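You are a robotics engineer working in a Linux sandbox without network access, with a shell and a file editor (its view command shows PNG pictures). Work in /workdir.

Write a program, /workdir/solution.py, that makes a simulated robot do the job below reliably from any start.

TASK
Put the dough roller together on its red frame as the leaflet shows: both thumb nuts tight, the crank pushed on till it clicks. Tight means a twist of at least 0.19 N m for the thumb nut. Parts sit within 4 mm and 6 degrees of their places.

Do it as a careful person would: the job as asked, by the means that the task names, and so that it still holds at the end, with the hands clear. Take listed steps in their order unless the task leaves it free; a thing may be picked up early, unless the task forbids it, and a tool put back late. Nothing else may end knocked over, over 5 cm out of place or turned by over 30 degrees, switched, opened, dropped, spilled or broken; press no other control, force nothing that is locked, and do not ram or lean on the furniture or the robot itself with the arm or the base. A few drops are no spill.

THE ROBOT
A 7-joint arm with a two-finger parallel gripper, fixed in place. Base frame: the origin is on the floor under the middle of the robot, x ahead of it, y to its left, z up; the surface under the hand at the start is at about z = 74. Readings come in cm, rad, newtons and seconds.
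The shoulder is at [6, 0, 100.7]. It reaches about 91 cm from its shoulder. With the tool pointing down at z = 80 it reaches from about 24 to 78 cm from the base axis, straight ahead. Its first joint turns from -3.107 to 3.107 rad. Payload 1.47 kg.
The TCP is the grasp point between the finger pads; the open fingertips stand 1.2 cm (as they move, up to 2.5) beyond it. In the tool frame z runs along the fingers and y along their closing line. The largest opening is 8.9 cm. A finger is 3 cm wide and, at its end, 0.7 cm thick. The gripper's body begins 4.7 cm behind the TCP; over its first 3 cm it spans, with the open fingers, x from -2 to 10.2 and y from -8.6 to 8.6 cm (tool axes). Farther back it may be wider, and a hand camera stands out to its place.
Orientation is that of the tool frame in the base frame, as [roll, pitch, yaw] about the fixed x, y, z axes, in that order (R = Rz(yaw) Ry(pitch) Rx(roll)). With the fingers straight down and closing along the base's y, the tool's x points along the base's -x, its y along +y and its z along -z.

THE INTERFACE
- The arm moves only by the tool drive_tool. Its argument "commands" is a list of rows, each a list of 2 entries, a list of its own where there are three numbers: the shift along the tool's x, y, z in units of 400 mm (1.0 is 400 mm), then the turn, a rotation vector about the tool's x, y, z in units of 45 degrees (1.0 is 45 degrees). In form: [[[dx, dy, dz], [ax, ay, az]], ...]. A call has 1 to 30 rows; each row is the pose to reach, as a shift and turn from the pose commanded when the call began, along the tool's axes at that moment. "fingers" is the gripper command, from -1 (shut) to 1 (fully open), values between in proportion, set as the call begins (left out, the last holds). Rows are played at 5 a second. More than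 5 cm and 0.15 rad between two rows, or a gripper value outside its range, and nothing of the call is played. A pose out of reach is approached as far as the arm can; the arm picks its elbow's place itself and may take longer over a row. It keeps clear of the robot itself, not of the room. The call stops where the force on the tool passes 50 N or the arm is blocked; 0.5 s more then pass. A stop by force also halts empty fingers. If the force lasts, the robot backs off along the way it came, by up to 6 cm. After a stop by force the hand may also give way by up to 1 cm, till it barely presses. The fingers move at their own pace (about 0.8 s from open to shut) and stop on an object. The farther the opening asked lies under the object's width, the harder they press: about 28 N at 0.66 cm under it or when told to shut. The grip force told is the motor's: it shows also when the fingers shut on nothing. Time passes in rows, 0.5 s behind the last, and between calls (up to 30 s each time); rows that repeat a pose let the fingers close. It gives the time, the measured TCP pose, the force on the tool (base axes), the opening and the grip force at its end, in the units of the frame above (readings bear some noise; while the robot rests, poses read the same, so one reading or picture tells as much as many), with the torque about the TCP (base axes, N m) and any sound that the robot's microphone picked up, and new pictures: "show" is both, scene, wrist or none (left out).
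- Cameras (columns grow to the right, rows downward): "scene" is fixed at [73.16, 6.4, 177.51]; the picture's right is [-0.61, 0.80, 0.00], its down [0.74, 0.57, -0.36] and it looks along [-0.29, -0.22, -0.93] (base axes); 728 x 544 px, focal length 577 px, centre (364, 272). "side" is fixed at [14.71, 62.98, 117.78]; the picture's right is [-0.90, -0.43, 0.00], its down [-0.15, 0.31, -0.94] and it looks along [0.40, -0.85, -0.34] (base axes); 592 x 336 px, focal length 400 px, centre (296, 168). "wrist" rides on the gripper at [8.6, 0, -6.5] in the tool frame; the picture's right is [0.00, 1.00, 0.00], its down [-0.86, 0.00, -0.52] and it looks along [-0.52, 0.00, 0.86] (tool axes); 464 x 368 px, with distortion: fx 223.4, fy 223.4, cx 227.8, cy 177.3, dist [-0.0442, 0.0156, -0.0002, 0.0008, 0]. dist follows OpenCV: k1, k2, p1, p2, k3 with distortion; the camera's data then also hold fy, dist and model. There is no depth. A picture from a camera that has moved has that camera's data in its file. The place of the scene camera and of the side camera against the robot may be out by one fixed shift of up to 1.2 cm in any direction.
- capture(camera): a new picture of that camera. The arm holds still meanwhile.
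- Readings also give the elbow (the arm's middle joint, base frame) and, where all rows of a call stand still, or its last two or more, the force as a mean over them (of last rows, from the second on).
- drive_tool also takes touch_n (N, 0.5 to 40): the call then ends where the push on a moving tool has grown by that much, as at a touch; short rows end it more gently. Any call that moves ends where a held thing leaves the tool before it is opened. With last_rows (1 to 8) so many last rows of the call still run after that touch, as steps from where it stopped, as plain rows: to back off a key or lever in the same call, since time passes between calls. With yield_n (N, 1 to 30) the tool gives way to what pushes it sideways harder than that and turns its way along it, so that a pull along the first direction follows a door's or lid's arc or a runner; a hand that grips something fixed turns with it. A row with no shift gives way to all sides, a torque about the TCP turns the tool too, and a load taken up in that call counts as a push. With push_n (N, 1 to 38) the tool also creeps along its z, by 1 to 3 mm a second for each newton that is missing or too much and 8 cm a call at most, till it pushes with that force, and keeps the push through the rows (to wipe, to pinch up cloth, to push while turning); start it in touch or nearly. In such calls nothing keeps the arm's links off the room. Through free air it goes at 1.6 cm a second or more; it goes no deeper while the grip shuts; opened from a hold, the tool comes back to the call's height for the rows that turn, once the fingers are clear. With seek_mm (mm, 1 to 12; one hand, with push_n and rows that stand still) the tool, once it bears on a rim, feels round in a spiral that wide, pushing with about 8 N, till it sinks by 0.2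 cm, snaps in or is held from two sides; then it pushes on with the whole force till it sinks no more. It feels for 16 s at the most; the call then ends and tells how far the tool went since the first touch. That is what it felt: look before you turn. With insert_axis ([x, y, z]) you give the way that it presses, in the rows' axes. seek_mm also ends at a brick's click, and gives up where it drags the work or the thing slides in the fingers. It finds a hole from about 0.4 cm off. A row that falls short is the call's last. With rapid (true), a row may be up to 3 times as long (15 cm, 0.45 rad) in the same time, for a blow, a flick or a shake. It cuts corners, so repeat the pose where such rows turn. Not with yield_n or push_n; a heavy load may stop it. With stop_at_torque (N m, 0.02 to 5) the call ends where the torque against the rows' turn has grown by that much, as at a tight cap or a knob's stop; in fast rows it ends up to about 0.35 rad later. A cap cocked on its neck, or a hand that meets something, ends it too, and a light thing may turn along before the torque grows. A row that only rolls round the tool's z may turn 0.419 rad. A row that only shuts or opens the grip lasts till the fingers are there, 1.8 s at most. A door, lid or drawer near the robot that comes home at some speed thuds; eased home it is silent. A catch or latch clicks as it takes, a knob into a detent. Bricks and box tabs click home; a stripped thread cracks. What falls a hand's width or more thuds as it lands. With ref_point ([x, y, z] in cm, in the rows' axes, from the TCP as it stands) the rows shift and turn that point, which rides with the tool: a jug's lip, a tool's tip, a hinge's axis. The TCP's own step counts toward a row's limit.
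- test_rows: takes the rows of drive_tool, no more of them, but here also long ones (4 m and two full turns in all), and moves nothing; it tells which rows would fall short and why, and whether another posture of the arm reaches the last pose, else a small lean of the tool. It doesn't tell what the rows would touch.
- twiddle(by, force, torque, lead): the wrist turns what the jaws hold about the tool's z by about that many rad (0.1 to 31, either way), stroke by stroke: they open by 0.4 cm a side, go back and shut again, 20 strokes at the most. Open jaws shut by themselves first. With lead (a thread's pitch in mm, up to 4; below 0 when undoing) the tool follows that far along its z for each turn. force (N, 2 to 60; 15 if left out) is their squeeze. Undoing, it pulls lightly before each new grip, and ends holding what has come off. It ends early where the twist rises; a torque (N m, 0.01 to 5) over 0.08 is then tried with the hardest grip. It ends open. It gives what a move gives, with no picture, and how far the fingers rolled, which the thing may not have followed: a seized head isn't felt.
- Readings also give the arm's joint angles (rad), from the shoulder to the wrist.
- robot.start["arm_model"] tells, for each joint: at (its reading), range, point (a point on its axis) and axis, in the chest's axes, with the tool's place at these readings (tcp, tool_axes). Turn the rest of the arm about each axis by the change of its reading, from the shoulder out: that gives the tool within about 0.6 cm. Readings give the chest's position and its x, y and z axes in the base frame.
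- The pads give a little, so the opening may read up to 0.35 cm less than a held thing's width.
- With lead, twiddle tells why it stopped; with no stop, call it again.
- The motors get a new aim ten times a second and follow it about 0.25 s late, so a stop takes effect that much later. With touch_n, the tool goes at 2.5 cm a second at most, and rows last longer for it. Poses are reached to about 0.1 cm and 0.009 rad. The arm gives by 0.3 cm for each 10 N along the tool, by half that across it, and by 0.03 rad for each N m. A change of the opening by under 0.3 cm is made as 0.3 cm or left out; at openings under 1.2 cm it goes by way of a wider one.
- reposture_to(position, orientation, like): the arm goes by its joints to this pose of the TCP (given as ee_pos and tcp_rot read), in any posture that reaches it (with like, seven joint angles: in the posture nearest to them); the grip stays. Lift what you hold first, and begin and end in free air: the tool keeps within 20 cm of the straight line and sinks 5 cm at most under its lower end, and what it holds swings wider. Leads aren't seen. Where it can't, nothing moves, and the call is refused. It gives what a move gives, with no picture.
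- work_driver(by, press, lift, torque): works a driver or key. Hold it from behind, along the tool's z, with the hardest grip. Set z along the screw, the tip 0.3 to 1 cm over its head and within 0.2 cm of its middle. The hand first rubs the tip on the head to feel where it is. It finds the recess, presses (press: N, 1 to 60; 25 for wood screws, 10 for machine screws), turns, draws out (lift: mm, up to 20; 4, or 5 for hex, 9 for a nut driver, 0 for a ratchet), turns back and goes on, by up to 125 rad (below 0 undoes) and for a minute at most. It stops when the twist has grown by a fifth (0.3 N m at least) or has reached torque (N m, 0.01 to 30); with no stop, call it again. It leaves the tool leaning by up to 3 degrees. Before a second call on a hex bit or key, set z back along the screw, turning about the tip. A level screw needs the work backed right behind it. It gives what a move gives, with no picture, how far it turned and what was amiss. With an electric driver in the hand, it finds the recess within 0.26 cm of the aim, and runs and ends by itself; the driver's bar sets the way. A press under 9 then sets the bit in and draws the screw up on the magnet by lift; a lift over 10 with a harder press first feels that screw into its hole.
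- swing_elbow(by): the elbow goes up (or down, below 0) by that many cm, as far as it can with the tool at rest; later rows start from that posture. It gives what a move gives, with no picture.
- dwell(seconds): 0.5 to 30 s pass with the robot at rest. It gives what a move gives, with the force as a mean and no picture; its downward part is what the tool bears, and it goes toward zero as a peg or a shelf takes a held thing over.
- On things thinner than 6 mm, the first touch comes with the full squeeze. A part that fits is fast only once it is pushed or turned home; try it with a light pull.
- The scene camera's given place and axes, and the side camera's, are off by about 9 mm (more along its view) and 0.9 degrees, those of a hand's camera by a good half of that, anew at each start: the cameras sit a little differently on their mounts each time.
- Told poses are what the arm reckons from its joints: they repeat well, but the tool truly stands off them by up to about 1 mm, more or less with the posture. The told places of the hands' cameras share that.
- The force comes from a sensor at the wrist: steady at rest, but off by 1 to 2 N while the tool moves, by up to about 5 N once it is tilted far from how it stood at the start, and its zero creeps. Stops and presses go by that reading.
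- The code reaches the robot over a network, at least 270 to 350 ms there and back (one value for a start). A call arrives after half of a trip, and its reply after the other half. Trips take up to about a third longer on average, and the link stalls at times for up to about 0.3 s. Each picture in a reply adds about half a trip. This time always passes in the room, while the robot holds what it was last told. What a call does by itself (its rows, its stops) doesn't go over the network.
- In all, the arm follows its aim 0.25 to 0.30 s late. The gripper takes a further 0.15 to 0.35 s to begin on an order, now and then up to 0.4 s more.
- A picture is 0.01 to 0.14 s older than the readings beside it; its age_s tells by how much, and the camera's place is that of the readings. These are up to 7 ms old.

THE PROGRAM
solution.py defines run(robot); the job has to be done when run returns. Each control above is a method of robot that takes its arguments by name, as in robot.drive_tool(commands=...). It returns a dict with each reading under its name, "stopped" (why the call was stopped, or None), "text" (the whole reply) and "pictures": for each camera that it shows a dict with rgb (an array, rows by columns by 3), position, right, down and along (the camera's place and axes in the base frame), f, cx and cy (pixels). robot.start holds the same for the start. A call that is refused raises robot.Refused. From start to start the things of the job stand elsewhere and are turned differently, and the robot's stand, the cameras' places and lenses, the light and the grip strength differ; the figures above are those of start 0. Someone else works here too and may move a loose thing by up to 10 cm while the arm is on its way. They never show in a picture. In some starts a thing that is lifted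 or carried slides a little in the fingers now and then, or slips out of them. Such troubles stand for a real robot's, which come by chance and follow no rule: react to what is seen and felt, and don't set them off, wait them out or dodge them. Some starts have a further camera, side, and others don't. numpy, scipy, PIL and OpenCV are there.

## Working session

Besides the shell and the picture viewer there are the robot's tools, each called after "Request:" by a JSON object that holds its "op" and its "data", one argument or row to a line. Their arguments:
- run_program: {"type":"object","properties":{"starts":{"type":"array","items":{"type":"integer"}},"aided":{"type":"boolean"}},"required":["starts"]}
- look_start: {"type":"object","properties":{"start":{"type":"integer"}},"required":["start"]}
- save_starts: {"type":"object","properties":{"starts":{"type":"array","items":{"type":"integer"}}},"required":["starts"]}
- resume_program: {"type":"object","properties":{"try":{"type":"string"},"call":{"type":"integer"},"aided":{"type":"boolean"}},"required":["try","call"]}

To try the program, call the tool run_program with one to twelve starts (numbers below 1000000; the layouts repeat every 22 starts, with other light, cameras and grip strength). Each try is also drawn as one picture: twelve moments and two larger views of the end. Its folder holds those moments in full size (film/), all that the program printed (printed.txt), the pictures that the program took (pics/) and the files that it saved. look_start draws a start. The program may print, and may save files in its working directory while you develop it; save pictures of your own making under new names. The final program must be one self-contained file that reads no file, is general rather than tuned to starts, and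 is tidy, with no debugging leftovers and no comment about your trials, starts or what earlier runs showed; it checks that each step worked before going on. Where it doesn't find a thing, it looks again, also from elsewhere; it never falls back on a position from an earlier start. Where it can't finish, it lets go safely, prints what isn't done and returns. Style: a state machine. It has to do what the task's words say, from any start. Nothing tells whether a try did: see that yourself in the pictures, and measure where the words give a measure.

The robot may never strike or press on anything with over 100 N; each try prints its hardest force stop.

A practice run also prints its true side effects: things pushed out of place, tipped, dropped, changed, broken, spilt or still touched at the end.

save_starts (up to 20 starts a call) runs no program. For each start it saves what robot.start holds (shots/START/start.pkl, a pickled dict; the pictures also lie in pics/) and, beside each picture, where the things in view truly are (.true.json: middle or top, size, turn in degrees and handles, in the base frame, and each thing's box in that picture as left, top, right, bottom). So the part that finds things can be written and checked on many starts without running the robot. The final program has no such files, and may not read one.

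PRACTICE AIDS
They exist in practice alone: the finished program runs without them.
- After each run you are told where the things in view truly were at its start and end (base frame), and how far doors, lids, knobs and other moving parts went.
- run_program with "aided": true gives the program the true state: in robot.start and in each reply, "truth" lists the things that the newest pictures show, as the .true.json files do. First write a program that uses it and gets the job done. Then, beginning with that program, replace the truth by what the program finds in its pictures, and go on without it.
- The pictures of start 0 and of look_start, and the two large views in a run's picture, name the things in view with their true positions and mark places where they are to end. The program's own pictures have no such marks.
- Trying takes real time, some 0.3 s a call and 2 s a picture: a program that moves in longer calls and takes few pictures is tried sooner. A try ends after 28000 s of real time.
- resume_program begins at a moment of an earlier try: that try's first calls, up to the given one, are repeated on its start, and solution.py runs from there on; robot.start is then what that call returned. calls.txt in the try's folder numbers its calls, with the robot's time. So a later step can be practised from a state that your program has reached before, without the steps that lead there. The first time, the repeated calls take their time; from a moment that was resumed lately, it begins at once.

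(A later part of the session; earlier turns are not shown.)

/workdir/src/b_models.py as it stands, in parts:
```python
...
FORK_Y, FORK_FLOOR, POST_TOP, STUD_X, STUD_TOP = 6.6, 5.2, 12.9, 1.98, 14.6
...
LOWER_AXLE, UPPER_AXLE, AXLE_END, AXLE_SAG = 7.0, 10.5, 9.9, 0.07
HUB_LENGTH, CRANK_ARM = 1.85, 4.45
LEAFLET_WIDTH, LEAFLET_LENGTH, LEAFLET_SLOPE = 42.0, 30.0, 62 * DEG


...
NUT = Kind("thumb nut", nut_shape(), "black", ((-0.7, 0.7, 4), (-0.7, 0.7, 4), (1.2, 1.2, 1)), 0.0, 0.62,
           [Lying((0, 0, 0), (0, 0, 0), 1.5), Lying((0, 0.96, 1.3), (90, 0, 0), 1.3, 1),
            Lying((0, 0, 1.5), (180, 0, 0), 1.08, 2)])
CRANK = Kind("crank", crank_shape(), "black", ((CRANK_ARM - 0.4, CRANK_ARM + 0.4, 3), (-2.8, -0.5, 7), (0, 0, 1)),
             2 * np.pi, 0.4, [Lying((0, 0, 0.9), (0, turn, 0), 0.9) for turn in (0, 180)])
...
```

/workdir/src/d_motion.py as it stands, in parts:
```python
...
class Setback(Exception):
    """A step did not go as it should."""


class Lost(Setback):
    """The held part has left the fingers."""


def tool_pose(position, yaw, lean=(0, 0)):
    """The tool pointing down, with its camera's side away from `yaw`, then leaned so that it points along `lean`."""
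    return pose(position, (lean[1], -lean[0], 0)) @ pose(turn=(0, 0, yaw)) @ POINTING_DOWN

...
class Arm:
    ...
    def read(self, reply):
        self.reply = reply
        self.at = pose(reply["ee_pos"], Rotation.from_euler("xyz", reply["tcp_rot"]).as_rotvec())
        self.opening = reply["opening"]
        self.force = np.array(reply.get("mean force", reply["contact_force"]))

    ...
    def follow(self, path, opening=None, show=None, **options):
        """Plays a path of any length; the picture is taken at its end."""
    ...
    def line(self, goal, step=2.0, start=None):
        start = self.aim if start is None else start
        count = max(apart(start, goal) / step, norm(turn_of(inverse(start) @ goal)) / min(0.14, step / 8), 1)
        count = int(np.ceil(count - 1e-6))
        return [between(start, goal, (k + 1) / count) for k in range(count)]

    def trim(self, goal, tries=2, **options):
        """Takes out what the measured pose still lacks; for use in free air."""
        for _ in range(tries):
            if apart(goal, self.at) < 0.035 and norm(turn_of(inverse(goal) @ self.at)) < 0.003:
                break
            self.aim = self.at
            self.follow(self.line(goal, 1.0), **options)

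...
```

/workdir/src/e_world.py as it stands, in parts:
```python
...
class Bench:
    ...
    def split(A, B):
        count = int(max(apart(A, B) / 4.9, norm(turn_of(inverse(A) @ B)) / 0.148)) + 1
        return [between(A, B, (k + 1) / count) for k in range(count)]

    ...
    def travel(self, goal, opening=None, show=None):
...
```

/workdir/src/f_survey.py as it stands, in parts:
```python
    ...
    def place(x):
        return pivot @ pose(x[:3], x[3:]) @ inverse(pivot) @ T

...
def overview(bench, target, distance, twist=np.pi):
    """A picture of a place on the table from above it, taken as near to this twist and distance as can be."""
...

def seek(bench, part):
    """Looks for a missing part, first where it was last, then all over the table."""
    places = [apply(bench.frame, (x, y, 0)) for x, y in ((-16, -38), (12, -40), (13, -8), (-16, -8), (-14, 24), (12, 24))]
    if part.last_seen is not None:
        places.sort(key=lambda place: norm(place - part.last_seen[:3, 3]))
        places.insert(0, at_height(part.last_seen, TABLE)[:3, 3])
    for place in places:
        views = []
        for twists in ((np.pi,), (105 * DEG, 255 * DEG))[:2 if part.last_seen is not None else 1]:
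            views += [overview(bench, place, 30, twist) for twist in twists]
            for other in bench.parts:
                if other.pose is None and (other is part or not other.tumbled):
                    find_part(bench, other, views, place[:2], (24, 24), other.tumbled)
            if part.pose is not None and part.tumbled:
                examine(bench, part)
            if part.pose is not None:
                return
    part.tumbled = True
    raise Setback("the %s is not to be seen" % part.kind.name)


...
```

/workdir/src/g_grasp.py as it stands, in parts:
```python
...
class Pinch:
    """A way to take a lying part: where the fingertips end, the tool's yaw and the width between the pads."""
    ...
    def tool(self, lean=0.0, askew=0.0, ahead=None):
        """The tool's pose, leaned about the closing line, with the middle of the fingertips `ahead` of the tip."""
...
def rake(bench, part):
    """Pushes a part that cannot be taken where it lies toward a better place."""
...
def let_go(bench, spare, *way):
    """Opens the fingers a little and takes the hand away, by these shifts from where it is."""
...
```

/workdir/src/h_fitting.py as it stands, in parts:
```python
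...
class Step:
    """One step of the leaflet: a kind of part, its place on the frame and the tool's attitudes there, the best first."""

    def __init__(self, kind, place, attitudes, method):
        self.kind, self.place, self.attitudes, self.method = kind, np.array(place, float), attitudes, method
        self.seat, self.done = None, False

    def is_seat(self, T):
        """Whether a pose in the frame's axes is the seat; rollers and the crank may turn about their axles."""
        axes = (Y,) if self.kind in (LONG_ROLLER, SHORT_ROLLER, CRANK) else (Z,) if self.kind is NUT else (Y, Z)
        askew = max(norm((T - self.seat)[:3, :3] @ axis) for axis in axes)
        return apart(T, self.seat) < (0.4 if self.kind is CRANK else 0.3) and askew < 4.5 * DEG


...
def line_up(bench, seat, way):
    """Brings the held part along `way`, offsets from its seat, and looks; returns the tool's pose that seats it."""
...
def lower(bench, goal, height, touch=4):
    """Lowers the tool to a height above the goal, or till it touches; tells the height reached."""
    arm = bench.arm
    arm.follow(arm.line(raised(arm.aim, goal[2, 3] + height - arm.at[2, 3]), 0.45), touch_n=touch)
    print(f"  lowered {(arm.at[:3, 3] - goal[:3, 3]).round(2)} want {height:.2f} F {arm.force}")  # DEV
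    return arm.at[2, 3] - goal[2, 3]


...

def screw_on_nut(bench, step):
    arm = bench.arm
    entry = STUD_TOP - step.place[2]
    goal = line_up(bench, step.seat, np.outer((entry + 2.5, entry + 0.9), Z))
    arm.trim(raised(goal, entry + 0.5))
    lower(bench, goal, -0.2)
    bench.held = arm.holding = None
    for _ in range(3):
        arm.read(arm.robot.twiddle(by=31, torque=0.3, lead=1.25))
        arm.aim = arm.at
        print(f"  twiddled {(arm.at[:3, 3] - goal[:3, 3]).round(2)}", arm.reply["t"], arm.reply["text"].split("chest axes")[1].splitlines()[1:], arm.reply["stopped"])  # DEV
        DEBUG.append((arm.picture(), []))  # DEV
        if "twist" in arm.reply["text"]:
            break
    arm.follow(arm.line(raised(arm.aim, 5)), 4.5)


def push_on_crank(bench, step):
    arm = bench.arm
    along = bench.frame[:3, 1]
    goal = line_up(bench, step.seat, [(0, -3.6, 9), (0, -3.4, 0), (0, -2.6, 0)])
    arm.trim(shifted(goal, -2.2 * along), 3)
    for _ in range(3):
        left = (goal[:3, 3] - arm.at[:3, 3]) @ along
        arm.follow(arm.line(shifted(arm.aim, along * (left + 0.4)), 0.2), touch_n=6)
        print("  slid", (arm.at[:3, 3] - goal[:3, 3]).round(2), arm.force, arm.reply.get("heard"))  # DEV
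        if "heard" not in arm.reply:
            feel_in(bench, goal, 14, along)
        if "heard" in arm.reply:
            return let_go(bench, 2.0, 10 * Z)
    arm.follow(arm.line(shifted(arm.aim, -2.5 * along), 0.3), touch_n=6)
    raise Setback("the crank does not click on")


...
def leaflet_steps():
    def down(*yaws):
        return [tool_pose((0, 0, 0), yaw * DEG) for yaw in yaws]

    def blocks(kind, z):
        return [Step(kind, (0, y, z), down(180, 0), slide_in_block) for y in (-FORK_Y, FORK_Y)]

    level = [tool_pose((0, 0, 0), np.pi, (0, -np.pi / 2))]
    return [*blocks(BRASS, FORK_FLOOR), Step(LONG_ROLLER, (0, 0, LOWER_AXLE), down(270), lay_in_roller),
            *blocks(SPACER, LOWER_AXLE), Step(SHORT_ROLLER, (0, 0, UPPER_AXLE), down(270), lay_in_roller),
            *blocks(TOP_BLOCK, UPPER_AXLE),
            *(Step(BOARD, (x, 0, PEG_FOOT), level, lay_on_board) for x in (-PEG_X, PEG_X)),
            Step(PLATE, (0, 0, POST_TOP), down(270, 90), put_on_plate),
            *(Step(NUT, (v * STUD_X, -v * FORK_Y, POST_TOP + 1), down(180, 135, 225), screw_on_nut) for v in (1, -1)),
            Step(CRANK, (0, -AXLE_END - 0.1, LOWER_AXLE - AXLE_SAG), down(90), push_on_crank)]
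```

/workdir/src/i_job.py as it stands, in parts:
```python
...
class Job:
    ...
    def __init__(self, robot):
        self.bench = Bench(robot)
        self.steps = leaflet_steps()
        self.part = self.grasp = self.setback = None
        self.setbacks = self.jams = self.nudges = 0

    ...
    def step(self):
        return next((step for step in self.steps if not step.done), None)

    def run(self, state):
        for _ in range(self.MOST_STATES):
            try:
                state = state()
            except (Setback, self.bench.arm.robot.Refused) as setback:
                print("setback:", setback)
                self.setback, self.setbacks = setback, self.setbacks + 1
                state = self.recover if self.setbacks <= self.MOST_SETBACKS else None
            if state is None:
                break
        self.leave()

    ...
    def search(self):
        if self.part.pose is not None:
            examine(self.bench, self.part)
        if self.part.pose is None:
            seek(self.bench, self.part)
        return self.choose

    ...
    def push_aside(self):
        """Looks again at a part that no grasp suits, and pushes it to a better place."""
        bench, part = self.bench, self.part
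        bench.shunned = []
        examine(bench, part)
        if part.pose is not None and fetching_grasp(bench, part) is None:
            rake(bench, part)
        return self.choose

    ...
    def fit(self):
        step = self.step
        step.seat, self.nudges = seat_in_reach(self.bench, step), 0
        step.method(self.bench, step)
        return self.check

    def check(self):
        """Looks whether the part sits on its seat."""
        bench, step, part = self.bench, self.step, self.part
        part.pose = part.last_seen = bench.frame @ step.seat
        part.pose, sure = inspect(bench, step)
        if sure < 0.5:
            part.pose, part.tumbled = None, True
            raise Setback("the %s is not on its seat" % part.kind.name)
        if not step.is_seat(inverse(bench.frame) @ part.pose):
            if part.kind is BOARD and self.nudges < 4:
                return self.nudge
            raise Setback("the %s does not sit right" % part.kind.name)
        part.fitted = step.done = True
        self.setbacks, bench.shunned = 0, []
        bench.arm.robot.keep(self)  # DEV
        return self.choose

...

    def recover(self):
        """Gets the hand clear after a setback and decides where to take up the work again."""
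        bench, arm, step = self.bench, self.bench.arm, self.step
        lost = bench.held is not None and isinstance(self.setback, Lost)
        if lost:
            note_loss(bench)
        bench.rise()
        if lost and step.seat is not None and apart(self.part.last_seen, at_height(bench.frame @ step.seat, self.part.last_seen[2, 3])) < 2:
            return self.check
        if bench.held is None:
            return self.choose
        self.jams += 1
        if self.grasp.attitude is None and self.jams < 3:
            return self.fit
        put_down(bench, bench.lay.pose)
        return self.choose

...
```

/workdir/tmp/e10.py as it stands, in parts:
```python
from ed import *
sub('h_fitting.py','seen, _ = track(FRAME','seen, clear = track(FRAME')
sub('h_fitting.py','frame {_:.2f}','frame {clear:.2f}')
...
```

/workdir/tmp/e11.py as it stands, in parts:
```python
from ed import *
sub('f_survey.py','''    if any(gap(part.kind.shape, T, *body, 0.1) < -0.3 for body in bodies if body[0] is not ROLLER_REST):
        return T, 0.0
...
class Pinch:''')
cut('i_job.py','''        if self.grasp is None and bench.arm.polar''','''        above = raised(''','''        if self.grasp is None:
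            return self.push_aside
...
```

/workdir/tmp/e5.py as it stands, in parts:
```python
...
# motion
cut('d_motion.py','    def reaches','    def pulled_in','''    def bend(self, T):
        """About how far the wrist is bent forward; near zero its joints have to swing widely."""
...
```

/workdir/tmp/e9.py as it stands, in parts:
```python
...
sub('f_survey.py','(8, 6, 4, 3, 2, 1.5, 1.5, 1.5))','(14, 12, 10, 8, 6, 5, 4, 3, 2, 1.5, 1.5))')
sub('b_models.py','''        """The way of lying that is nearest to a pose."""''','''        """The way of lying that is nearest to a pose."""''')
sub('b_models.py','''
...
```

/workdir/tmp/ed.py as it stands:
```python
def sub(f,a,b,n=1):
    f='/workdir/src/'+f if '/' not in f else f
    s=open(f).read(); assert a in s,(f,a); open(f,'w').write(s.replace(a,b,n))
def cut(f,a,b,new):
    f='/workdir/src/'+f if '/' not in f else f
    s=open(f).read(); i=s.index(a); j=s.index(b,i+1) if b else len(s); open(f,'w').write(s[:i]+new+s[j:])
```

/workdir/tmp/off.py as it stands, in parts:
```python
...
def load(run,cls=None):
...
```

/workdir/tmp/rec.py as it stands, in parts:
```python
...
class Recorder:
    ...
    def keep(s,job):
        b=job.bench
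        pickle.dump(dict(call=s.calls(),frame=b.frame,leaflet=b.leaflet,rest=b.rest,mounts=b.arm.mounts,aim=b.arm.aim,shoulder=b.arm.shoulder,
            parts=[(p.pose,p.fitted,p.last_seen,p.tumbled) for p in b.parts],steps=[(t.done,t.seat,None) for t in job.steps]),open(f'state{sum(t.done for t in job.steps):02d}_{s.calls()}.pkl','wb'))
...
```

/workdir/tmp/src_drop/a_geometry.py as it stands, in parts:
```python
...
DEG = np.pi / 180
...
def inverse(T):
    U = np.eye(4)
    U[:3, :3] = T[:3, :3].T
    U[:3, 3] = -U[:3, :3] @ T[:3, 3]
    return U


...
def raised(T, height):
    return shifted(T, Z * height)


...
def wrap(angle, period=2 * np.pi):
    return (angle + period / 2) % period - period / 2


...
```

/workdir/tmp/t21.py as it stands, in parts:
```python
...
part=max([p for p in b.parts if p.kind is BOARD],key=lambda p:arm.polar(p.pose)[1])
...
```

```bash
cd /workdir; grep -h -A1 twiddled runs/018_start*/out.txt | cut -c1-420 | head -30; cat runs/018_start31/out.txt | cut -c1-200 | head -120; nproc; free -g
```

```text
  twiddled [0.02 0.03 0.24] 619.1 ['fingers rolled: 19.373', 'strokes: 7'] None
  twiddled [ 0.09 -0.01 -0.02] 686.4 ['fingers rolled: 12.601', 'strokes: 7', 'stopped: the twist at the wrist rose to the torque asked for'] the twist at the wrist rose to the torque asked for
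  seated [-0.01  0.02  0.03] [-0.5  0.2  0. ] sure 1.01
--
  twiddled [-0.05  0.01  0.27] 775.8 ['fingers rolled: 18.5', 'strokes: 7'] None
  twiddled [-0.06  0.02  0.03] 844.9 ['fingers rolled: 13.474', 'strokes: 7', 'stopped: the twist at the wrist rose to the torque asked for'] the twist at the wrist rose to the torque asked for
  seated [-0.02  0.    0.01] [-0.1 -0.9  0. ] sure 1.12
--
  twiddled [ 0.02 -0.05  0.32] 642.7 ['fingers rolled: 19.199', 'strokes: 7'] None
  twiddled [ 0.05 -0.07  0.13] 711.1 ['fingers rolled: 12.619', 'strokes: 7', 'stopped: the twist at the wrist rose to the torque asked for'] the twist at the wrist rose to the torque asked for
  seated [-0.03 -0.    0.02] [ 0.   0.1 -0. ] sure 1.04
--
  twiddled [-0.03 -0.02  0.43] 821.8 ['fingers rolled: 18.5', 'strokes: 7'] None
  twiddled [ 0.03 -0.    0.13] 892.4 ['fingers rolled: 13.474', 'strokes: 7', 'stopped: the twist at the wrist rose to the torque asked for'] the twist at the wrist rose to the torque asked for
  seated [-0.09 -0.05  0.07] [-0.5 -0.3 -0. ] sure 1.15
--
  twiddled [-0.01 -0.04  0.23] 721.9 ['fingers rolled: 19.024', 'strokes: 7'] None
  twiddled [-0.05 -0.1   0.11] 793.2 ['fingers rolled: 13.334', 'strokes: 7', 'stopped: the twist at the wrist rose to the torque asked for'] the twist at the wrist rose to the torque asked for
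  seated [0.02 0.01 0.06] [-0.4 -0.1 -0. ] sure 0.63
--
  twiddled [-0.06 -0.07  0.29] 903.4 ['fingers rolled: 18.5', 'strokes: 7'] None
  twiddled [-0.11 -0.09  0.05] 974.5 ['fingers rolled: 13.945', 'strokes: 7', 'stopped: the twist at the wrist rose to the torque asked for'] the twist at the wrist rose to the torque asked for
  seated [0.04 0.04 0.02] [ 0.1 -0.  -0. ] sure 1.19
  find short-axl [([59.9, 19.1, 76.4], 0, '', 0.69), ([53.4, -17.4, 76.4], 0, '', 0.08)]
  find crank [([64.0, -30.2, 74.9], 0, '', 0.74), ([70.7, -39.7, 74.9], 0, '', 0.42)]
  find top block [([74.9, -35.6, 74.0], 0, '', 0.67), ([74.6, -36.8, 74.0], 0, '', 0.19)]
brass bearing block # 7 t 26.5 fit [-23.  42.  83. 155.  -0.   0.] 3.4
  took [-0.04  0.01] sure 1.65 w 1.92
  hold [ 0.15 -0.03 -0.07] [0.1 0.4 0.2] sure 1.70 w 1.92
  frame [ 0.03 -0.06] -0.03
  lowered [-0.02  0.04  1.96] want 2.01 F [ 0.   0.  -0.1]
  seated [0.03 0.16 0.05] [0.4 0.4 0.2] sure 1.46
brass bearing block # 19 t 82.9 fit [-33.  47.  83. 173.   0.   0.] 3.4
  took [-0.11 -0.  ] sure 1.57 w 1.92
  hold [ 0.2  -0.05 -0.03] [-0.   0.3  0.3] sure 1.78 w 1.92
  frame [-0.07 -0.05] 0.07
  lowered [-0.04 -0.05  1.82] want 1.86 F [-0.3  0.2  0. ]
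  seated [0.01 0.08 0.05] [ 0.4 -1.   0. ] sure 1.21
long-axled roller # 31 t 113.5 fit [ 22.  50.  84. 259.   0.   0.] 4.7
  took [0.   0.01] sure 1.20 w 3.17
  hold [-0.02 -0.05 -0.09] [-0.   0.2  0.2] sure 1.40 w 3.17
  frame [ 0.04 -0.03] -0.05
  lowered [ 0.04 -0.03  0.06] want -0.20 F [-0.1  0.4 -1.9]
  seated [ 0.04  0.   -0.13] [-0.8  0.   0.3] sure 1.55
spacer block # 43 t 145.2 fit [-33.  59.  85. 191.   0.   0.] 3.4
  took [-0.09  0.  ] sure 0.91 w 1.92
  hold [ 0.13 -0.01 -0.09] [0.2 0.  0.2] sure 0.94 w 1.92
  frame [ 0.02 -0.05] 0.03
  lowered [-0.05 -0.    0.1 ] want 0.00 F [0.1 0.3 0.7]
  seated [-0.01  0.04  0.2 ] [-0.5  0.3 -0.7] sure 1.02
spacer block # 55 t 174.9 move [-21.  73.  83. 191.   4.   1.] 4.7
  took [-0.14 -0.05] sure 0.91 w 3.19
  hold [ 0.12 -0.05 -0.09] [0.2 0.3 0.1] sure 1.40 w 3.19
spacer block # 65 t 196.5 fit [-19.  66.  85. 270.   0.   0.] 3.4
  took [-0.08 -0.03] sure 1.25 w 1.88
  hold [ 0.04 -0.12 -0.12] [-0.  -0.1  0.2] sure 0.83 w 1.88
  frame [-0.08 -0.06] 0.04
  lowered [ 0.02 -0.01  0.13] want 0.00 F [-0.2  0.   1.9]
  seated [ 0.05 -0.11  0.14] [ 0.2 -0.1  0.7] sure 1.16
short-axled roller # 77 t 228.3 fit [ 20.  57.  84. 260.   0.   0.] 4.7
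  took [-0.04 -0.06] sure 1.37 w 3.17
  hold [ 0.01 -0.03 -0.07] [-0.   0.2  0. ] sure 1.32 w 3.17
  frame [ 0.04 -0.02] -0.04
  lowered [ 0.03 -0.07  0.08] want -0.20 F [-0.5  0.6 -2.2]
  seated [ 0.08 -0.03 -0.01] [0. 0. 0.] sure 1.52
top block # 89 t 257.7 fit [-27.  54.  84. 102.   0.   0.] 3.4
  took [-0.07 -0.05] sure 0.80 w 1.92
  hold [ 0.17 -0.09 -0.06] [0.1 0.2 0.1] sure 1.26 w 1.92
  frame [ 0.04 -0.06] 0.03
  lowered [-0.03  0.02  0.95] want 0.87 F [-1.   0.3  0.4]
  seated [0.01 0.2  0.01] [ 0.7 -0.2 -0.6] sure 1.25
top block # 101 t 289.5 move [-27.  78.  83. 194.  16.   4.] 4.7
  took [-0.03  0.17] sure 0.74 w 3.19
  hold [-0.04  0.   -0.03] [-0.1 -0.1  0. ] sure 0.78 w 3.19
top block # 111 t 312.1 fit [-32.  65.  84. 269.   0.   0.] 3.4
  took [-0.05  0.1 ] sure 0.63 w 1.88
  hold [-0.04 -0.07 -0.05] [-0.   0.1  0.2] sure 1.05 w 1.88
  frame [-0.07 -0.06] -0.00
  lowered [-0.01  0.03  0.85] want 0.83 F [-0.3  0.2 -0.3]
  seated [ 0.02 -0.04  0.08] [ 1.  -0.3 -0.5] sure 1.07
feed board # 123 t 342.9 move [ -9.  39.  83. 327. -29.  19.] 6.5
  took [ 0.02 -0.15] sure 0.92 w 5.04
  hold [-0.09 -0.09  0.01] [ 0.  -0.3  0.1] sure 0.89 w 5.04
feed board # 134 t 378.9 fit [-28.  52.  92. 180.  15.  -0.] 2.5
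  hold [-0.   0.1 -0. ] [ 0.1 -0.  -0.1] sure 0.49 w 1.0
  frame [ 0.01 -0.  ] 0.05
  slide [ 0.12  0.   -0.12] [-0.  -0.3  0. ] sure 0.88 frame 0.49 [0.63 0.84]
  lowered [-0.02  0.06  0.01] want -0.05 F [-0.6  1.5  1.1]
  pulled [0.01 0.14 0.05] F [-1.   0.   0.3] w 1.0 False
  seated [0.01 0.08 0.06] [0.5 1.7 0.1] sure 0.92
feed board # 152 t 427.5 move [ -3.  68.  82. 131.   0.   0.] 6.5
  see feed boar moved 0.18 sure 0.67
  see thumb nut moved 0.40 sure 1.03
  took [0.   0.02] sure 0.69 w 4.99
  hold [ 0.05  0.01 -0.03] [ 0.2 -0.1  0.1] sure 0.81 w 4.99
feed board # 162 t 453.0 move [-33.  58.  83. 180. -24.   0.] 6.5
  took [-0.16  0.06] sure 0.79 w 4.99
  hold [0.14 0.1  0.  ] [-0.2  0.1  0.1] sure 1.02 w 4.99
feed board # 172 t 477.9 fit [-33.  54.  92. 180.  15.   0.] 2.5
  hold [-0.    0.03 -0.  ] [-0.4  0.  -0.2] sure 0.47 w 1.0
  frame [-0.07 -0.  ] 0.04
  slide [0.13 0.   0.01] [-0.  -0.3  0. ] sure 0.76 frame 0.55 [0.54 0.87]
  lowered [-0.03  0.01 -0.08] want -0.05 F [-1.3 -0.1  0.7]
  pulled [-0.01  0.1  -0.09] F [-0.9 -0.5 -0.3] w 1.0 False
  seated [ 0.01 -0.03  0.06] [0.  1.7 0.5] sure 1.02
top plate # 190 t 528.0 fit [ 14.  70.  82. 179.  -0.   0.] 6.9
  took [-0.01  0.08] sure 0.96 w 5.4
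  hold [ 0.07  0.12 -0.04] [ 0.1 -0.1 -0. ] sure 1.03 w 5.4
  frame [0.03 0.01] -0.04
  lowered [-0.03 -0.01  0.07] want -0.20 F [-0.1  0.4 -2.3]
  seated [-0.   -0.05  0.06] [-0.1  0.1  0.1] sure 0.97
thumb nut # 202 t 556.5 fit [-13.  68.  83. 178.   0.   0.] 4.1
  took [-0.09 -0.01] sure 0.72 w 2.52
  hold [ 0.14  0.01 -0.03] [-0.   0.1  0. ] sure 0.94 w 2.52
  frame [ 0.03 -0.  ] 0.03
  lowered [-0.03 -0.05  0.69] want -0.20 F [-0.6  0.2 -0.3]
  twiddled [ 0.02 -0.05  0.32] 642.7 ['fingers rolled: 19.199', 'strokes: 7'] None
  twiddled [ 0.05 -0.07  0.13] 711.1 ['fingers rolled: 12.619', 'strokes: 7', 'stopped: the twist at the wrist rose to the torque asked for'] the twist at the wrist rose to the torque asked for
  seated [-0.03 -0.    0.02] [ 0.   0.1 -0. ] sure 1.04
thumb nut # 215 t 715.1 move [-34.  77.  83. 184.  16.   1.] 4.1
  took [-0.08  0.1 ] sure 0.62 w 2.52
  hold [ 0.02  0.01 -0.  ] [ 0.  -0.1  0. ] sure 0.80 w 2.52
thumb nut # 225 t 736.8 fit [-34.  66.  83. 180.   0.   0.] 4.1
  took [-0.08  0.08] sure 0.64 w 2.52
  hold [ 0.11  0.02 -0.04] [ 0.1 -0.2  0. ] sure 0.80 w 2.52
  frame [-0.06 -0.04] -0.02
  lowered [ 0.05 -0.04  0.69] want -0.20 F [-0.3  0.   0.6]
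  twiddled [-0.03 -0.02  0.43] 821.8 ['fingers rolled: 18.5', 'strokes: 7'] None
  twiddled [ 0.03 -0.    0.13] 892.4 ['fingers rolled: 13.474', 'strokes: 7', 'stopped: the twist at the wrist rose to the torque asked for'] the twist at the wrist rose to the torque asked for
  seated [-0.09 -0.05  0.07] [-0.5 -0.3 -0. ] sure 1.15
crank # 238 t 895.8 fit [-27.  70.  83. 112.   0.   0.] 3.2
  took [-0.12  0.05] sure 1.02 w 1.8
  hold [ 0.    0.02 -0.02] [-0.1 -0.1  0.1] sure 1.02 w 1.8
  frame [-0. -0.] 0.00
  slid [-0.06  0.11  0.06] [ 0.8 -5.1 -0.3] snap
  seated [0.01 0.03 0.04] [ 0.4 -1.1 -0.1] sure 1.01
The dough roller is put together.
2
               total        used        free      shared  buff/cache   available
Mem:               3           0           3           0           0           3
Swap:              0           0           0
```

```bash
cd /workdir; cat tmp/ed.py tmp/off.py tmp/t33.py tmp/lg.py tmp/dm.py tmp/t22.py tmp/d4.py tmp/d5.py tmp/d6.py; ls runs
```

```text
def sub(f,a,b,n=1):
    f='/workdir/src/'+f if '/' not in f else f
    s=open(f).read(); assert a in s,(f,a); open(f,'w').write(s.replace(a,b,n))
def cut(f,a,b,new):
    f='/workdir/src/'+f if '/' not in f else f
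    s=open(f).read(); i=s.index(a); j=s.index(b,i+1) if b else len(s); open(f,'w').write(s[:i]+new+s[j:])
import sys,glob,pickle,time
sys.path.insert(0,'/workdir/tmp')
exec(''.join(open(f).read()+'\n\n' for f in sorted(glob.glob('/workdir/src/*.py'))))
from lay import truth
from mont import mont
np.set_printoptions(precision=3,suppress=True,linewidth=150)
class Fake:
    def __init__(s,start): s.start=start
def load(run,cls=None):
    st,log=pickle.load(open(f'/workdir/runs/{run}/log.pkl','rb'))
    b=(cls or Bench)(Fake(st)); arm=b.arm
    pics=[]
    for c in ('scene','wrist'):
        if c in st['pictures']: p=arm.picture(c); p.call=0; pics.append(p)
    for i,(n,kw,r,_) in enumerate(log):
        if 'ee_pos' in r: arm.read(r)
        for c in r.get('pictures',{}):
            p=arm.picture(c,r); p.call=i+1; pics.append(p)
    return b,pics,log
def draw(p,bodies,sc=2,hide=(),col=(0,255,0)):
    im=cv2.resize(np.clip(p.rgb[...,::-1],0,255).astype('u1'),None,fx=sc,fy=sc,interpolation=cv2.INTER_CUBIC)
    for sh,T in bodies:
        _,px,_,_=p.edge_samples(sh,T,[h for h in hide if h[1] is not T])
        for u,v in (px+.5)*sc-.5: cv2.circle(im,(int(round(u)),int(round(v))),0 if sc<3 else 1,col,-1)
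    return im
def crop(im,p,pt,half,sc):
    u,v=((p.project(np.array(pt))+.5)*sc).astype(int); h=int(half*sc)
    im=np.pad(im,((2*h,2*h),(2*h,2*h),(0,0))); u=np.clip(u,-h,im.shape[1]-3*h)+2*h; v=np.clip(v,-h,im.shape[0]-3*h)+2*h
    return im[v-h:v+h,u-h:u+h].copy()
DEBUG=[]
def prep(run,cls=None):
    b,pics,log=load(run,cls)
    W=[p for p in pics if p.camera=='wrist'][1:]
    c=spot_frame(pics[:2]); measure_frame(b,c,W[:4]); b.leaflet=find_leaflet(b,W[:4])
    return b,{p.call:p for p in W},log
from t17 import *
def state(run,n):
    b,pics,log=load(run); d=pickle.load(open(sorted(glob.glob(f'/workdir/runs/{run}/state{n:02d}*'))[0],'rb'))
    b.frame,b.leaflet,b.rest=d['frame'],d['leaflet'],d['rest']; b.arm.mounts.update(d['mounts'])
    for p,v in zip(b.parts,d['parts']): p.pose,p.fitted,p.last_seen,p.tumbled=v
    return b,{p.call:p for p in pics if p.camera=='wrist'},log
if __name__=='__main__':
    b,W,log=state('018_start41',9); part=next(p for p in b.parts if p.kind is BOARD and not p.fitted); b.arm.robot.calls=lambda:0
    t=time.time(); find_part(b,part,[W[205]],(68,-13),(24,24),True); print(time.time()-t)
    t=time.time(); find_part(b,part,[W[205],W[206],W[207]],(68,-13),(24,24),True); print(time.time()-t,part.pose)
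    for f in (lambda:useful_grasp(b,part,part.pose),lambda:fetching_grasp(b,part)):
        t=time.time(); g=f(); print(time.time()-t,g and (pol(b,part.pose@g.tool),g.opening,g.askew,(inverse(b.frame)@part.pose@g.tool)[:3,3]))
    class Stop(Exception): pass
    def stop(*a): raise Stop()
    b.travel=stop
    t=time.time()
    try: rake(b,part)
    except Stop: print(time.time()-t)
    b,st=setup(19); b.travel=stop; b.arm.robot.calls=lambda:0; part=max([p for p in b.parts if p.kind is BOARD],key=lambda p:b.arm.polar(p.pose)[1]); t=time.time()
    try: rake(b,part)
    except Stop: print(time.time()-t,(inverse(b.frame)@part.pose)[:3,3])
import pickle,sys
st,log=pickle.load(open(f'/workdir/runs/{sys.argv[1]}/log.pkl','rb'))
a,b=(int(sys.argv[2]),int(sys.argv[3])) if len(sys.argv)>2 else (1,len(log))
full=len(sys.argv)>4
if a<=1: print('start',st['ee_pos'],st['tcp_rot'],st['joint angles'])
for i,(n,kw,r,dt) in enumerate(log,1):
    if a<=i<=b:
        o={k:(round(v,2) if isinstance(v,float) else v) for k,v in kw.items() if k!='commands'}
        if full: print(i,n,len(kw.get('commands',[])),o,r['text'].replace('\n',' | '))
        else:
            extra={k:v for k,v in r.items() if k not in ('stopped','text','t','ee_pos','tcp_rot','contact_force','torque','opening','grasp_force','joint angles','elbow',"joints allow a turn about the tool's z of",'chest position','chest axes','pictures','truth','taken','mean force') and not k.startswith('stopped in')}
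            print(i,n[:5],len(kw.get('commands',[])),o,r.get('t'),r.get('ee_pos'),'F',r.get('contact_force'),'w',r.get('opening'),(r.get('stopped') or '')[:60],extra or '')
import sys,cv2,numpy as np
run=sys.argv[1]; ids=sys.argv[2:]
ims=[]
for i in ids:
    im=cv2.imread(f'/workdir/runs/{run}/dbg{int(i):03d}.jpg'); 
    if len(ids)>4: im=cv2.resize(im,None,fx=.6,fy=.6,interpolation=cv2.INTER_AREA)
    elif len(ids)>2: im=cv2.resize(im,None,fx=.8,fy=.8,interpolation=cv2.INTER_AREA)
    cv2.putText(im,i,(5,20),0,.7,(0,255,255),2); ims.append(im)
c=3 if len(ids)>4 else 2
while len(ims)%c: ims.append(0*ims[0])
cv2.imwrite('/workdir/tmp/m.jpg',np.vstack([np.hstack(ims[k:k+c]) for k in range(0,len(ims),c)]))
import glob,re,os,sys
for d in sorted(glob.glob('/workdir/runs/0*_start*')):
    if int(os.path.basename(d)[:3])<int(sys.argv[1]): continue
    f=d+'/out.txt'
    if not os.path.exists(f): f=d+'/printed.txt'
    if not os.path.exists(f): continue
    out=[]
    for l in open(f):
        m=re.match(r'^([a-z\- ]+) # \d+ t \S+ (\w+)',l)
        if m: out.append(m.group(1)[:2]+('' if m.group(2)=='fit' else "'"))
        m=re.match(r'  hold \[(.*?)\]',l)
        if m and out:
            z=float(m.group(1).split()[2])
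            if z>0.15: out[-1]+=f'({z})'
        if 'left the fingers' in l and out: out[-1]+='LOST'
    print(os.path.basename(d),' '.join(out))
VERBOSE=False
def prepare(job): return job.survey
def run(robot):
    import sys
    robot=Recorder(robot); np.set_printoptions(suppress=True)
    out=sys.stdout; sys.stdout=open('out.txt','w',buffering=1)
    try:
        job=Job(robot); job.run(prepare(job))
    except Exception:
        traceback.print_exc(file=sys.stdout); traceback.print_exc(limit=-1,file=out)
    finally:
        sys.stdout=out
        print('done',sum(s.done for s in job.steps),'setbacks',[l.strip()[9:50] for l in open('out.txt') if l.startswith('setback')])
        robot.save(); dump_debug()
LIMIT=[220,1000]
def prepare(job):
    s=job.steps; job.steps=s[:3]+s[8:10]; job.MOST_SETBACKS=3
    return job.survey
VERBOSE=False
LIMIT=[330,700]
def trials(job):
    bench=job.bench; arm=bench.arm
    job.steps=job.steps[8:10]
    state=job.survey
    for _ in range(20):
        try: state=state()
        except Setback as e: job.setback=e; print('setback',e); state=job.recover
        if state==job.fit: break
    part=job.part; P=part.pose.copy(); g=job.grasp
    variants=[(None,0.5),(4.8,0.5),(None,2.5),(4.8,2.5)]
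    for n in range(24):
        light,spare=variants[n%4]
        end=np.sign(inverse(bench.in_hand)[1,3])
        edge=P@pose((0,-end*5.2,0))
        H=edge@pose(turn=(end*28*DEG,0,0))@inverse(edge)@P
        T=H@inverse(bench.in_hand)
        arm.follow(arm.line(raised(T,0.4),2.0))
        arm.follow(arm.line(raised(T,-0.1),0.25),touch_n=2,show='wrist')
        measure_hold(bench,arm.picture()); A=arm.at@bench.in_hand; F=arm.force; B=A
        if light:
            arm.drive([arm.aim]*3,light,show='wrist'); gf=arm.reply['grasp_force']
            measure_hold(bench,arm.picture()); B=arm.at@bench.in_hand
        else: gf=arm.reply['grasp_force']
        bench.held=arm.holding=None
        arm.drive([arm.aim]*4,5+spare,show='wrist')
        U,sure=track(BOARD,P,P,(span(-.6,.6,.15),span(-.6,.6,.15),(0,),(0,),(0,),span(-.1,.1,.025)),(.5,.5,1e-6,1e-6,1e-6,.1),[arm.picture()],[])
        x=lambda T:apply(inverse(P)@T,[(0,end*3.5,0),(0,-end*3.5,0)])[:,0]
        print('TRIAL',light,spare,'gf',gf,'F',F,'light shift',(x(B)-x(A)).round(2),'landing',(x(U)-x(B)).round(2),'sure',round(sure,2),'off',round(bench.in_hand[1,3],2))
        part.pose=P=U
        arm.follow(arm.line(raised(P@g.tool,3.2)),g.opening)
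        try: pick(bench,part,g); P=part.pose.copy()
        except Lost:
            note_loss(bench); print('lost'); part.pose=P; pick(bench,part,g); P=part.pose.copy()
def run(robot):
    import sys
    robot=Recorder(robot); np.set_printoptions(suppress=True)
    out=sys.stdout; sys.stdout=open('out.txt','w',buffering=1)
    try:
        job=Job(robot); trials(job)
    except Exception:
        traceback.print_exc(file=sys.stdout); traceback.print_exc(limit=-1,file=out)
    finally:
        sys.stdout=out
        robot.save(); dump_debug()
VERBOSE=False
LIMIT=[130,400]
def trials(job):
    bench=job.bench; arm=bench.arm
    job.steps=job.steps[8:10]
    state=job.survey
    for _ in range(20):
        try: state=state()
        except Setback as e: job.setback=e; print('setback',e); state=job.recover
        if state==job.take: break
    part=job.part
    def see():
        part.pose,sure=track(BOARD,part.pose,part.pose,(span(-2,2,.25),span(-2,2,.25),(0,),(0,),(0,),span(-.4,.4,.05)),(.5,.5,1e-6,1e-6,1e-6,.1),[arm.picture()],[])
        DEBUG.append((arm.picture(),[part.body])); return sure
    # friction: light grip, push down
    T=part.pose@Pinch((0,0,0.6),yaw_of(job.grasp.tool@POINTING_DOWN),5).tool()
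    arm.follow(arm.line(raised(T,3)),6.5); arm.follow(arm.line(T,.5),touch_n=4)
    arm.grip(4.85); print('grip',arm.reply['grasp_force'],arm.force)
    for k in range(1,8):
        arm.drive([raised(T,-.12*k)]*3); print('push',round(arm.at[2,3]-T[2,3],2),arm.force,arm.reply['grasp_force'])
    arm.grip(6.5); arm.follow(arm.line(raised(T,5)),show='wrist'); see()
    for d,under in ((2.0,0.2),(2.0,0.4),(2.0,3.0),(1.3,3.0)):
        opts=[]
        for u in (-1,1):
          for v in (-1,1):
            diag=np.array([u,v,0])/2**.5
            tip=np.array([2.5*u,5.2*v,0.15])+diag*(1.5-d)
            for yaw in (np.arctan2(v,u),):
                T=part.pose@Pinch(tip,yaw,2*d).tool()
                if arm.reaches(T) and approach_room(bench,part,T,2*d+1.2)>.3: opts.append((abs(arm.polar(T)[3]-np.pi),T))
        T=min(opts,key=lambda o:o[0])[1]
        bench.travel(raised(T,3),2*d+1.2); arm.follow(arm.line(T,.5),touch_n=4)
        arm.grip(2*d+0.3); w=arm.opening
        for _ in range(5):
            w-=.3; arm.drive([T]*3,w); print('  w',round(w,2),arm.opening,arm.reply['grasp_force'])
            if arm.reply['grasp_force']>2: break
        arm.drive([T]*4,max(arm.opening-under,0) if under>.35 else None,show='wrist'); was=part.pose; s=see()
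        print('CORNER',d,under,'w',arm.opening,'gf',arm.reply['grasp_force'],'moved',round(apart(was,part.pose),2),round(s,2))
        arm.follow(arm.line(raised(T,2)),show='wrist'); DEBUG.append((arm.picture(),[(BOARD.shape,arm.at@inverse(T)@part.pose)])); print('  lifted w',arm.opening,arm.reply['grasp_force'],arm.reply['stopped'])
        arm.drive([arm.aim]*20,show='wrist'); DEBUG.append((arm.picture(),[(BOARD.shape,arm.at@inverse(T)@part.pose)])); print('  later w',arm.opening,arm.reply['grasp_force'],arm.reply['stopped'])
        arm.follow(arm.line(raised(T,.2),.5),touch_n=3); arm.grip(2*d+1.5); arm.follow(arm.line(raised(T,5)),show='wrist'); see()
def run(robot):
    import sys
    robot=Recorder(robot); np.set_printoptions(suppress=True)
    out=sys.stdout; sys.stdout=open('out.txt','w',buffering=1)
    try:
        job=Job(robot); trials(job)
    except Exception:
        traceback.print_exc(file=sys.stdout); traceback.print_exc(limit=-1,file=out)
    finally:
        sys.stdout=out
        robot.save(); dump_debug()
002_start1
004_start0
005_start0
006_start11
007_start11
008_start11
009_start0
009_start1
009_start2
009_start3
009_start4
009_start5
010_start16
010_start19
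010_start21
010_start3
011_start0
011_start1
011_start16
011_start21
012_start0
012_start1
012_start2
012_start4
013_start0
013_start16
013_start2
013_start5
014_start0
014_start16
014_start2
014_start5
015_start0
015_start16
015_start2
015_start5
016_start2
017_start28
017_start29
017_start38
017_start41
018_start30
018_start31
018_start38
018_start41
```

```bash
cd /workdir; grep -H "lost at" runs/*/out.txt runs/*/printed.txt 2>/dev/null | cut -c1-150; python3 tmp/t22.py 9; cat > tmp/t34.py <<'E'
import pickle,glob,os,numpy as np
for d in sorted(glob.glob('/workdir/runs/01*_start*')):
    if not os.path.exists(d+'/log.pkl') or os.path.basename(d)[:3]=='016': continue
    st,log=pickle.load(open(d+'/log.pkl','rb'))
    t0=None
    for i,(n,kw,r,_) in enumerate(log):
        if n!='drive_tool': continue
        if kw.get('fingers')==-1 and r['opening']>0.8: t0=r['t']; i0=i; p0=r['ee_pos']
        if r['stopped'] and 'left' in r['stopped']:
            print(os.path.basename(d),i+1,'after',round(r['t']-t0,1),'calls',i-i0,'moved',np.round(np.subtract(r['ee_pos'],p0),1),r.get('heard'),r['stopped'][:80])
E
python3 tmp/t34.py
```

```text
runs/014_start0/out.txt:  lost at [15.3 11.9 18.6] # 61
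runs/014_start2/out.txt:  lost at [-15.5 -14.5   3.9] # 48
runs/015_start16/out.txt:  lost at [-8.7  6.4  4. ] # 166
runs/015_start2/out.txt:  lost at [-13.6 -13.8   4. ] # 37
runs/017_start38/out.txt:  lost at [-14.7  11.9   9.1] # 60
runs/017_start41/out.txt:  lost at [14.8  7.5  4. ] # 51
runs/017_start41/out.txt:  lost at [-16.4 -23.3   9.2] # 116
runs/017_start41/out.txt:  lost at [-17.3 -33.1   8.8] # 126
runs/017_start41/out.txt:  lost at [-21.6 -28.2   8.1] # 136
runs/018_start38/out.txt:  lost at [-12.4  13.3   4. ] # 19
runs/018_start38/out.txt:  lost at [ -3.1 -17.4  12.9] # 236
runs/018_start41/out.txt:  lost at [  8.  -13.5   2.9] # 97
runs/018_start41/out.txt:  lost at [ 7.3 -0.1 11.1] # 199
009_start0 
009_start1 
009_start2 
009_start3 
009_start4 
009_start5 
010_start16 
010_start19 
010_start21 
010_start3 
011_start0 br'(0.18) br' br'
011_start1 br'
011_start16 br'
011_start21 br' br'
012_start0 br br' br lo sp sp(0.21) sh to to fe fe fe fe to th th' th cr' cr
012_start1 br br br br lo sp sp' sp sh to to' to fe fe' fe to th th th th th
012_start2 br br lo sp sp sh to to fe fe to th' th th' th cr
012_start4 br br lo sp sp sh to to' to fe fe' fe' fe' fe' fe' fe' fe to' to th th cr
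013_start0 feLOSTLOST
013_start16 fe' fe fe' fe fe fe(0.45)
013_start2 fe feLOSTLOST
013_start5 fe fe fe
014_start0 br br' br lo feLOST fe fe cr' cr
014_start16 br br lo fe' fe fe cr'(0.4) cr
014_start2 br br lo feLOST fe fe
014_start5 br br' br lo fe' fe fe cr'(0.38) cr
015_start0 fe
015_start16 fe' fe
015_start2 feLOSTLOST
015_start5 fe' fe
016_start2 fe
017_start28 br br lo fe' fe fe' fe' fe
017_start29 br br' br lo fe' fe fe' fe
017_start38 br br lo fe' fe'LOST fe' fe(0.51) fe' fe
017_start41 br br(0.2) lo fe'LOST fe'(0.26) fe' fe fe' feLOST fe'LOST fe'LOST
018_start30 br br' br lo sp sp' sp sh to to fe' fe' fe' fe fe' fe to th th cr
018_start31 br br lo sp sp' sp sh to to' to fe' fe fe' fe' fe to th th' th cr
018_start38 br br brLOST br br lo(0.22) sp sp' sp sh to to' to fe' fe' fe fe' fe to' to thLOST th th' th cr' cr
018_start41 br br lo sp sp sh to to'LOST to' to' to fe' fe' fe fe' feLOST
011_start21 26 after 3.3 calls 2 moved [-0.  -0.1  4.8] None stopped in row 1: the held thing left the tool; the commanded pose is now the me
013_start0 12 after 5.0 calls 2 moved [-11.1  -8.   17.4] None stopped in row 11: the held thing left the tool; the commanded pose is now the m
013_start2 38 after 9.1 calls 3 moved [-14.4 -13.4  17.6] None stopped in row 8: the held thing left the tool; the commanded pose is now the me
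014_start0 61 after 4.2 calls 2 moved [ 0.   0.  18.5] None stopped in row 5: the held thing left the tool; the commanded pose is now the me
014_start2 48 after 1.9 calls 1 moved [ 0.  -0.   3.9] None stopped in row 2: the held thing left the tool; the commanded pose is now the me
015_start16 166 after 1.7 calls 1 moved [-0. -0.  4.] None stopped in row 2: the held thing left the tool; the commanded pose is now the me
015_start2 37 after 1.9 calls 1 moved [ 0. -0.  4.] None stopped in row 2: the held thing left the tool; the commanded pose is now the me
015_start2 120 after 3.2 calls 2 moved [1.8 0.6 4.8] None stopped in row 4: the held thing left the tool; the commanded pose is now the me
017_start38 60 after 6.5 calls 2 moved [ 2.1 -4.7 11.2] None stopped in row 18: the held thing left the tool; the commanded pose is now the m
017_start41 52 after 1.8 calls 1 moved [-0.1  0.   4. ] None stopped in row 2: the held thing left the tool; the commanded pose is now the me
017_start41 119 after 1.7 calls 1 moved [-0.  0.  4.] None stopped in row 2: the held thing left the tool; the commanded pose is now the me
017_start41 129 after 4.9 calls 2 moved [-0.9  1.5  8.5] None stopped in row 9: the held thing left the tool; the commanded pose is now the me
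017_start41 139 after 8.8 calls 2 moved [-2.1  4.9  9.6] None stopped in row 30: the held thing left the tool; the commanded pose is now the m
018_start38 19 after 1.7 calls 1 moved [-0. -0.  4.] None stopped in row 2: the held thing left the tool; the commanded pose is now the me
018_start38 238 after 3.3 calls 2 moved [-0.   0.  12.9] None stopped in row 3: the held thing left the tool; the commanded pose is now the me
018_start41 97 after 4.1 calls 2 moved [-5.9  2.7  2.9] None stopped in row 8: the held thing left the tool; the commanded pose is now the me
018_start41 202 after 9.4 calls 3 moved [22.5 31.1  0.4] None stopped in row 15: the held thing left the tool; the commanded pose is now the m
```

```bash
cd /workdir/tmp; cat > e12.py <<'E'
from ed import *
sub('d_motion.py','''    """A step did not go as it should."""
''','''    """A step did not go as it should."""

    weight = 1


class Missing(Setback):
    """A whole search has not shown the part."""

    weight = 4
''')
sub('f_survey.py','def seek(bench, part):','def seek(bench, part, attempt):')
sub('f_survey.py','''    for place in places:
        views = []
        for twists in ((np.pi,), (105 * DEG, 255 * DEG))[:2 if part.last_seen is not None else 1]:
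            views += [overview(bench, place, 30, twist) for twist in twists]
''','''    for place in places:
        views = []
        for twists in ((180,), (105, 255))[:2 if part.tumbled or part.last_seen is not None else 1]:
            views += [overview(bench, place, 30 - attempt / 2, (twist + wrap(10 * attempt, 120)) * DEG) for twist in twists]
''')
sub('f_survey.py','raise Setback("the %s is not to be seen" % part.kind.name)','raise Missing("the %s is not to be seen" % part.kind.name)')
sub('h_fitting.py','''    """One step of the leaflet: a kind of part, its place on the frame and the tool's attitudes there, the best first."""

    def __init__(self, kind, place, attitudes, method):
        self.kind, self.place, self.attitudes, self.method = kind, np.array(place, float), attitudes, method
        self.seat, self.done = None, False
''','''    """One step of the leaflet: a kind of part, its place on the frame and the tool's attitudes there, the best first.

    `method` fits the held part, and `mend` helps one that has been let go of and is nearly home.
    """

    def __init__(self, kind, place, attitudes, method, mend=None):
        self.kind, self.place, self.attitudes = kind, np.array(place, float), attitudes
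        self.method, self.mend = method, mend
        self.seat, self.slack, self.done = None, kind in (NUT, CRANK), False
''')
cut('h_fitting.py','def screw_on_nut','def push_on_crank','''def twist_tight(bench, step):
    """Turns the nut between the fingers down its stud until the twist rises, and takes the hand off."""
    arm = bench.arm
    for _ in range(3):
        arm.read(arm.robot.twiddle(by=31, torque=NUT_TORQUE, lead=NUT_LEAD))
        arm.aim = arm.at
        print(f"  twiddled {(inverse(bench.frame) @ arm.at)[:3, 3].round(2)}", arm.reply["t"], arm.reply["text"].split("chest axes")[1].splitlines()[1:3], arm.reply["stopped"])  # DEV
        step.slack = "torque asked for" not in arm.reply["text"]
        if arm.reply["stopped"]:
            break
    arm.follow(arm.line(raised(arm.aim, 5)), 4.5)


def screw_on_nut(bench, step):
    arm = bench.arm
    entry = STUD_TOP - step.place[2]
    goal = line_up(bench, step.seat, np.outer((entry + 2.5, entry + 0.9), Z))
    arm.trim(raised(goal, entry + 0.5))
    lower(bench, goal, -0.2)
    bench.held = arm.holding = None
    twist_tight(bench, step)


def tighten_nut(bench, step, seen):
    """Takes hold again of a nut that sits on its stud, and turns it on."""
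    height = (inverse(bench.frame) @ seen)[2, 3]
    T = bench.frame @ Pinch((*step.place[:2], height + 0.4), np.pi, 2.6).tool()
    bench.travel(raised(T, 3), 4.1)
    bench.arm.trim(raised(T, 2))
    if lower(bench, T, 0) > 0.3:
        raise Setback("the fingers met something on their way down")
    twist_tight(bench, step)


''')
sub('h_fitting.py','''        if "heard" in arm.reply:
            return let_go(bench, 2.0, 10 * Z)
''','''        if "snap" in str(arm.reply.get("heard")) or "click" in str(arm.reply.get("heard")):
            step.slack = False
            return let_go(bench, 2.0, 10 * Z)
''')
sub('h_fitting.py','level, lay_on_board) for','level, lay_on_board, nudge_board) for')
sub('h_fitting.py','''down(180, 135, 225), screw_on_nut) for v in (1, -1)),''','''down(180, 135, 225), screw_on_nut, tighten_nut)
              for v in (1, -1)),''')
sub('b_models.py','HUB_LENGTH, CRANK_ARM = 1.85, 4.45\n','HUB_LENGTH, CRANK_ARM = 1.85, 4.45\nNUT_TORQUE, NUT_LEAD = 0.3, 1.25  # N m, mm\n')
sub('i_job.py','self.setback, self.setbacks = setback, self.setbacks + 1','self.setback, self.setbacks = setback, self.setbacks + getattr(setback, "weight", 1)')
sub('i_job.py','if self.setbacks <= self.MOST_SETBACKS else None','if self.setbacks < self.MOST_SETBACKS else None')
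sub('i_job.py','seek(self.bench, self.part)','seek(self.bench, self.part, self.setbacks)')
sub('i_job.py','self.setbacks = self.jams = self.nudges = 0','self.setbacks = self.jams = self.mends = self.pushes = 0')
sub('i_job.py','''            rake(bench, part)
''','''            self.pushes += 1
            if self.pushes > 5:
                raise Setback("the %s cannot be brought to a better place" % part.kind.name)
            rake(bench, part)
''')
sub('i_job.py','step.seat, self.nudges = seat_in_reach','step.seat, self.mends = seat_in_reach')
cut('i_job.py','        if not step.is_seat(inverse','    def recover','''        if step.slack or not step.is_seat(inverse(bench.frame) @ part.pose):
            if step.mend and self.mends < 4:
                return self.mend
            raise Setback("the %s does not sit right" % part.kind.name)
        part.fitted = step.done = True
        self.setbacks, self.pushes, bench.shunned = 0, 0, []
        bench.arm.robot.keep(self)  # DEV
        return self.choose

    def mend(self):
        self.mends += 1
        self.step.mend(self.bench, self.step, self.part.pose)
        return self.check

''')
E
python3 e12.py; cd ..; grep -h "slid \[" runs/01[28]*/out.txt runs/01[24]*/printed.txt 2>/dev/null; python3 - <<'E'
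import pickle,glob,collections
c=collections.Counter()
for f in glob.glob('/workdir/runs/01[2478]*/log.pkl'):
    st,log=pickle.load(open(f,'rb'))
    for n,kw,r,_ in log:
        if 'heard' in r: c[repr(r['heard'])]+=1
        if n=='twiddle': c['tw '+repr(r['stopped'])]+=1
print(c)
E
```

```text
  slid [  4.35 -12.     8.96] [-0.08  0.41 -0.06] [-0.7 -0.5  0.2] ['heard: snap', "stopped in row 15: the force on the tool changed by as much as was asked; the commanded pose now lies on the row's line, as far along as the tool got"]
  slid [  4.39 -11.98   9.  ] [-0.04  0.43 -0.02] [-0.8 -5.2  0.3] []
  slid [  4.42 -13.32   9.07] [ 0.05 -1.08  0.07] [-0.1 -0.7 -0.7] ["stopped in row 8: the force on the tool changed by as much as was asked; the commanded pose now lies on the row's line, as far along as the tool got"]
  slid [  4.41 -13.27   9.14] [ 0.04 -1.03  0.14] [ 0.1 -0.9 -1.2] ["stopped in row 8: the force on the tool changed by as much as was asked; the commanded pose now lies on the row's line, as far along as the tool got"]
  slid [  4.73 -13.3    9.08] [ 0.02 -1.05  0.2 ] [ 0.2 -0.2 -0.5] ["stopped in row 9: the force on the tool changed by as much as was asked; the commanded pose now lies on the row's line, as far along as the tool got"]
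  slid [  4.67 -13.22   9.07] [-0.04 -0.97  0.19] [ 0.3 -0.7 -0.8] ["stopped in row 8: the force on the tool changed by as much as was asked; the commanded pose now lies on the row's line, as far along as the tool got"]
  slid [-0.1  -0.06  0.07] [ 0.4 -0.2 -0.4] snap
  slid [-0.06  0.11  0.06] [ 0.8 -5.1 -0.3] snap
  slid [ 0.03 -0.08  0.08] [ 4.  -3.5  0.4] snap
Counter({'tw None': 12, "tw 'the twist at the wrist rose to the torque asked for'": 12, "'snap'": 7})
```

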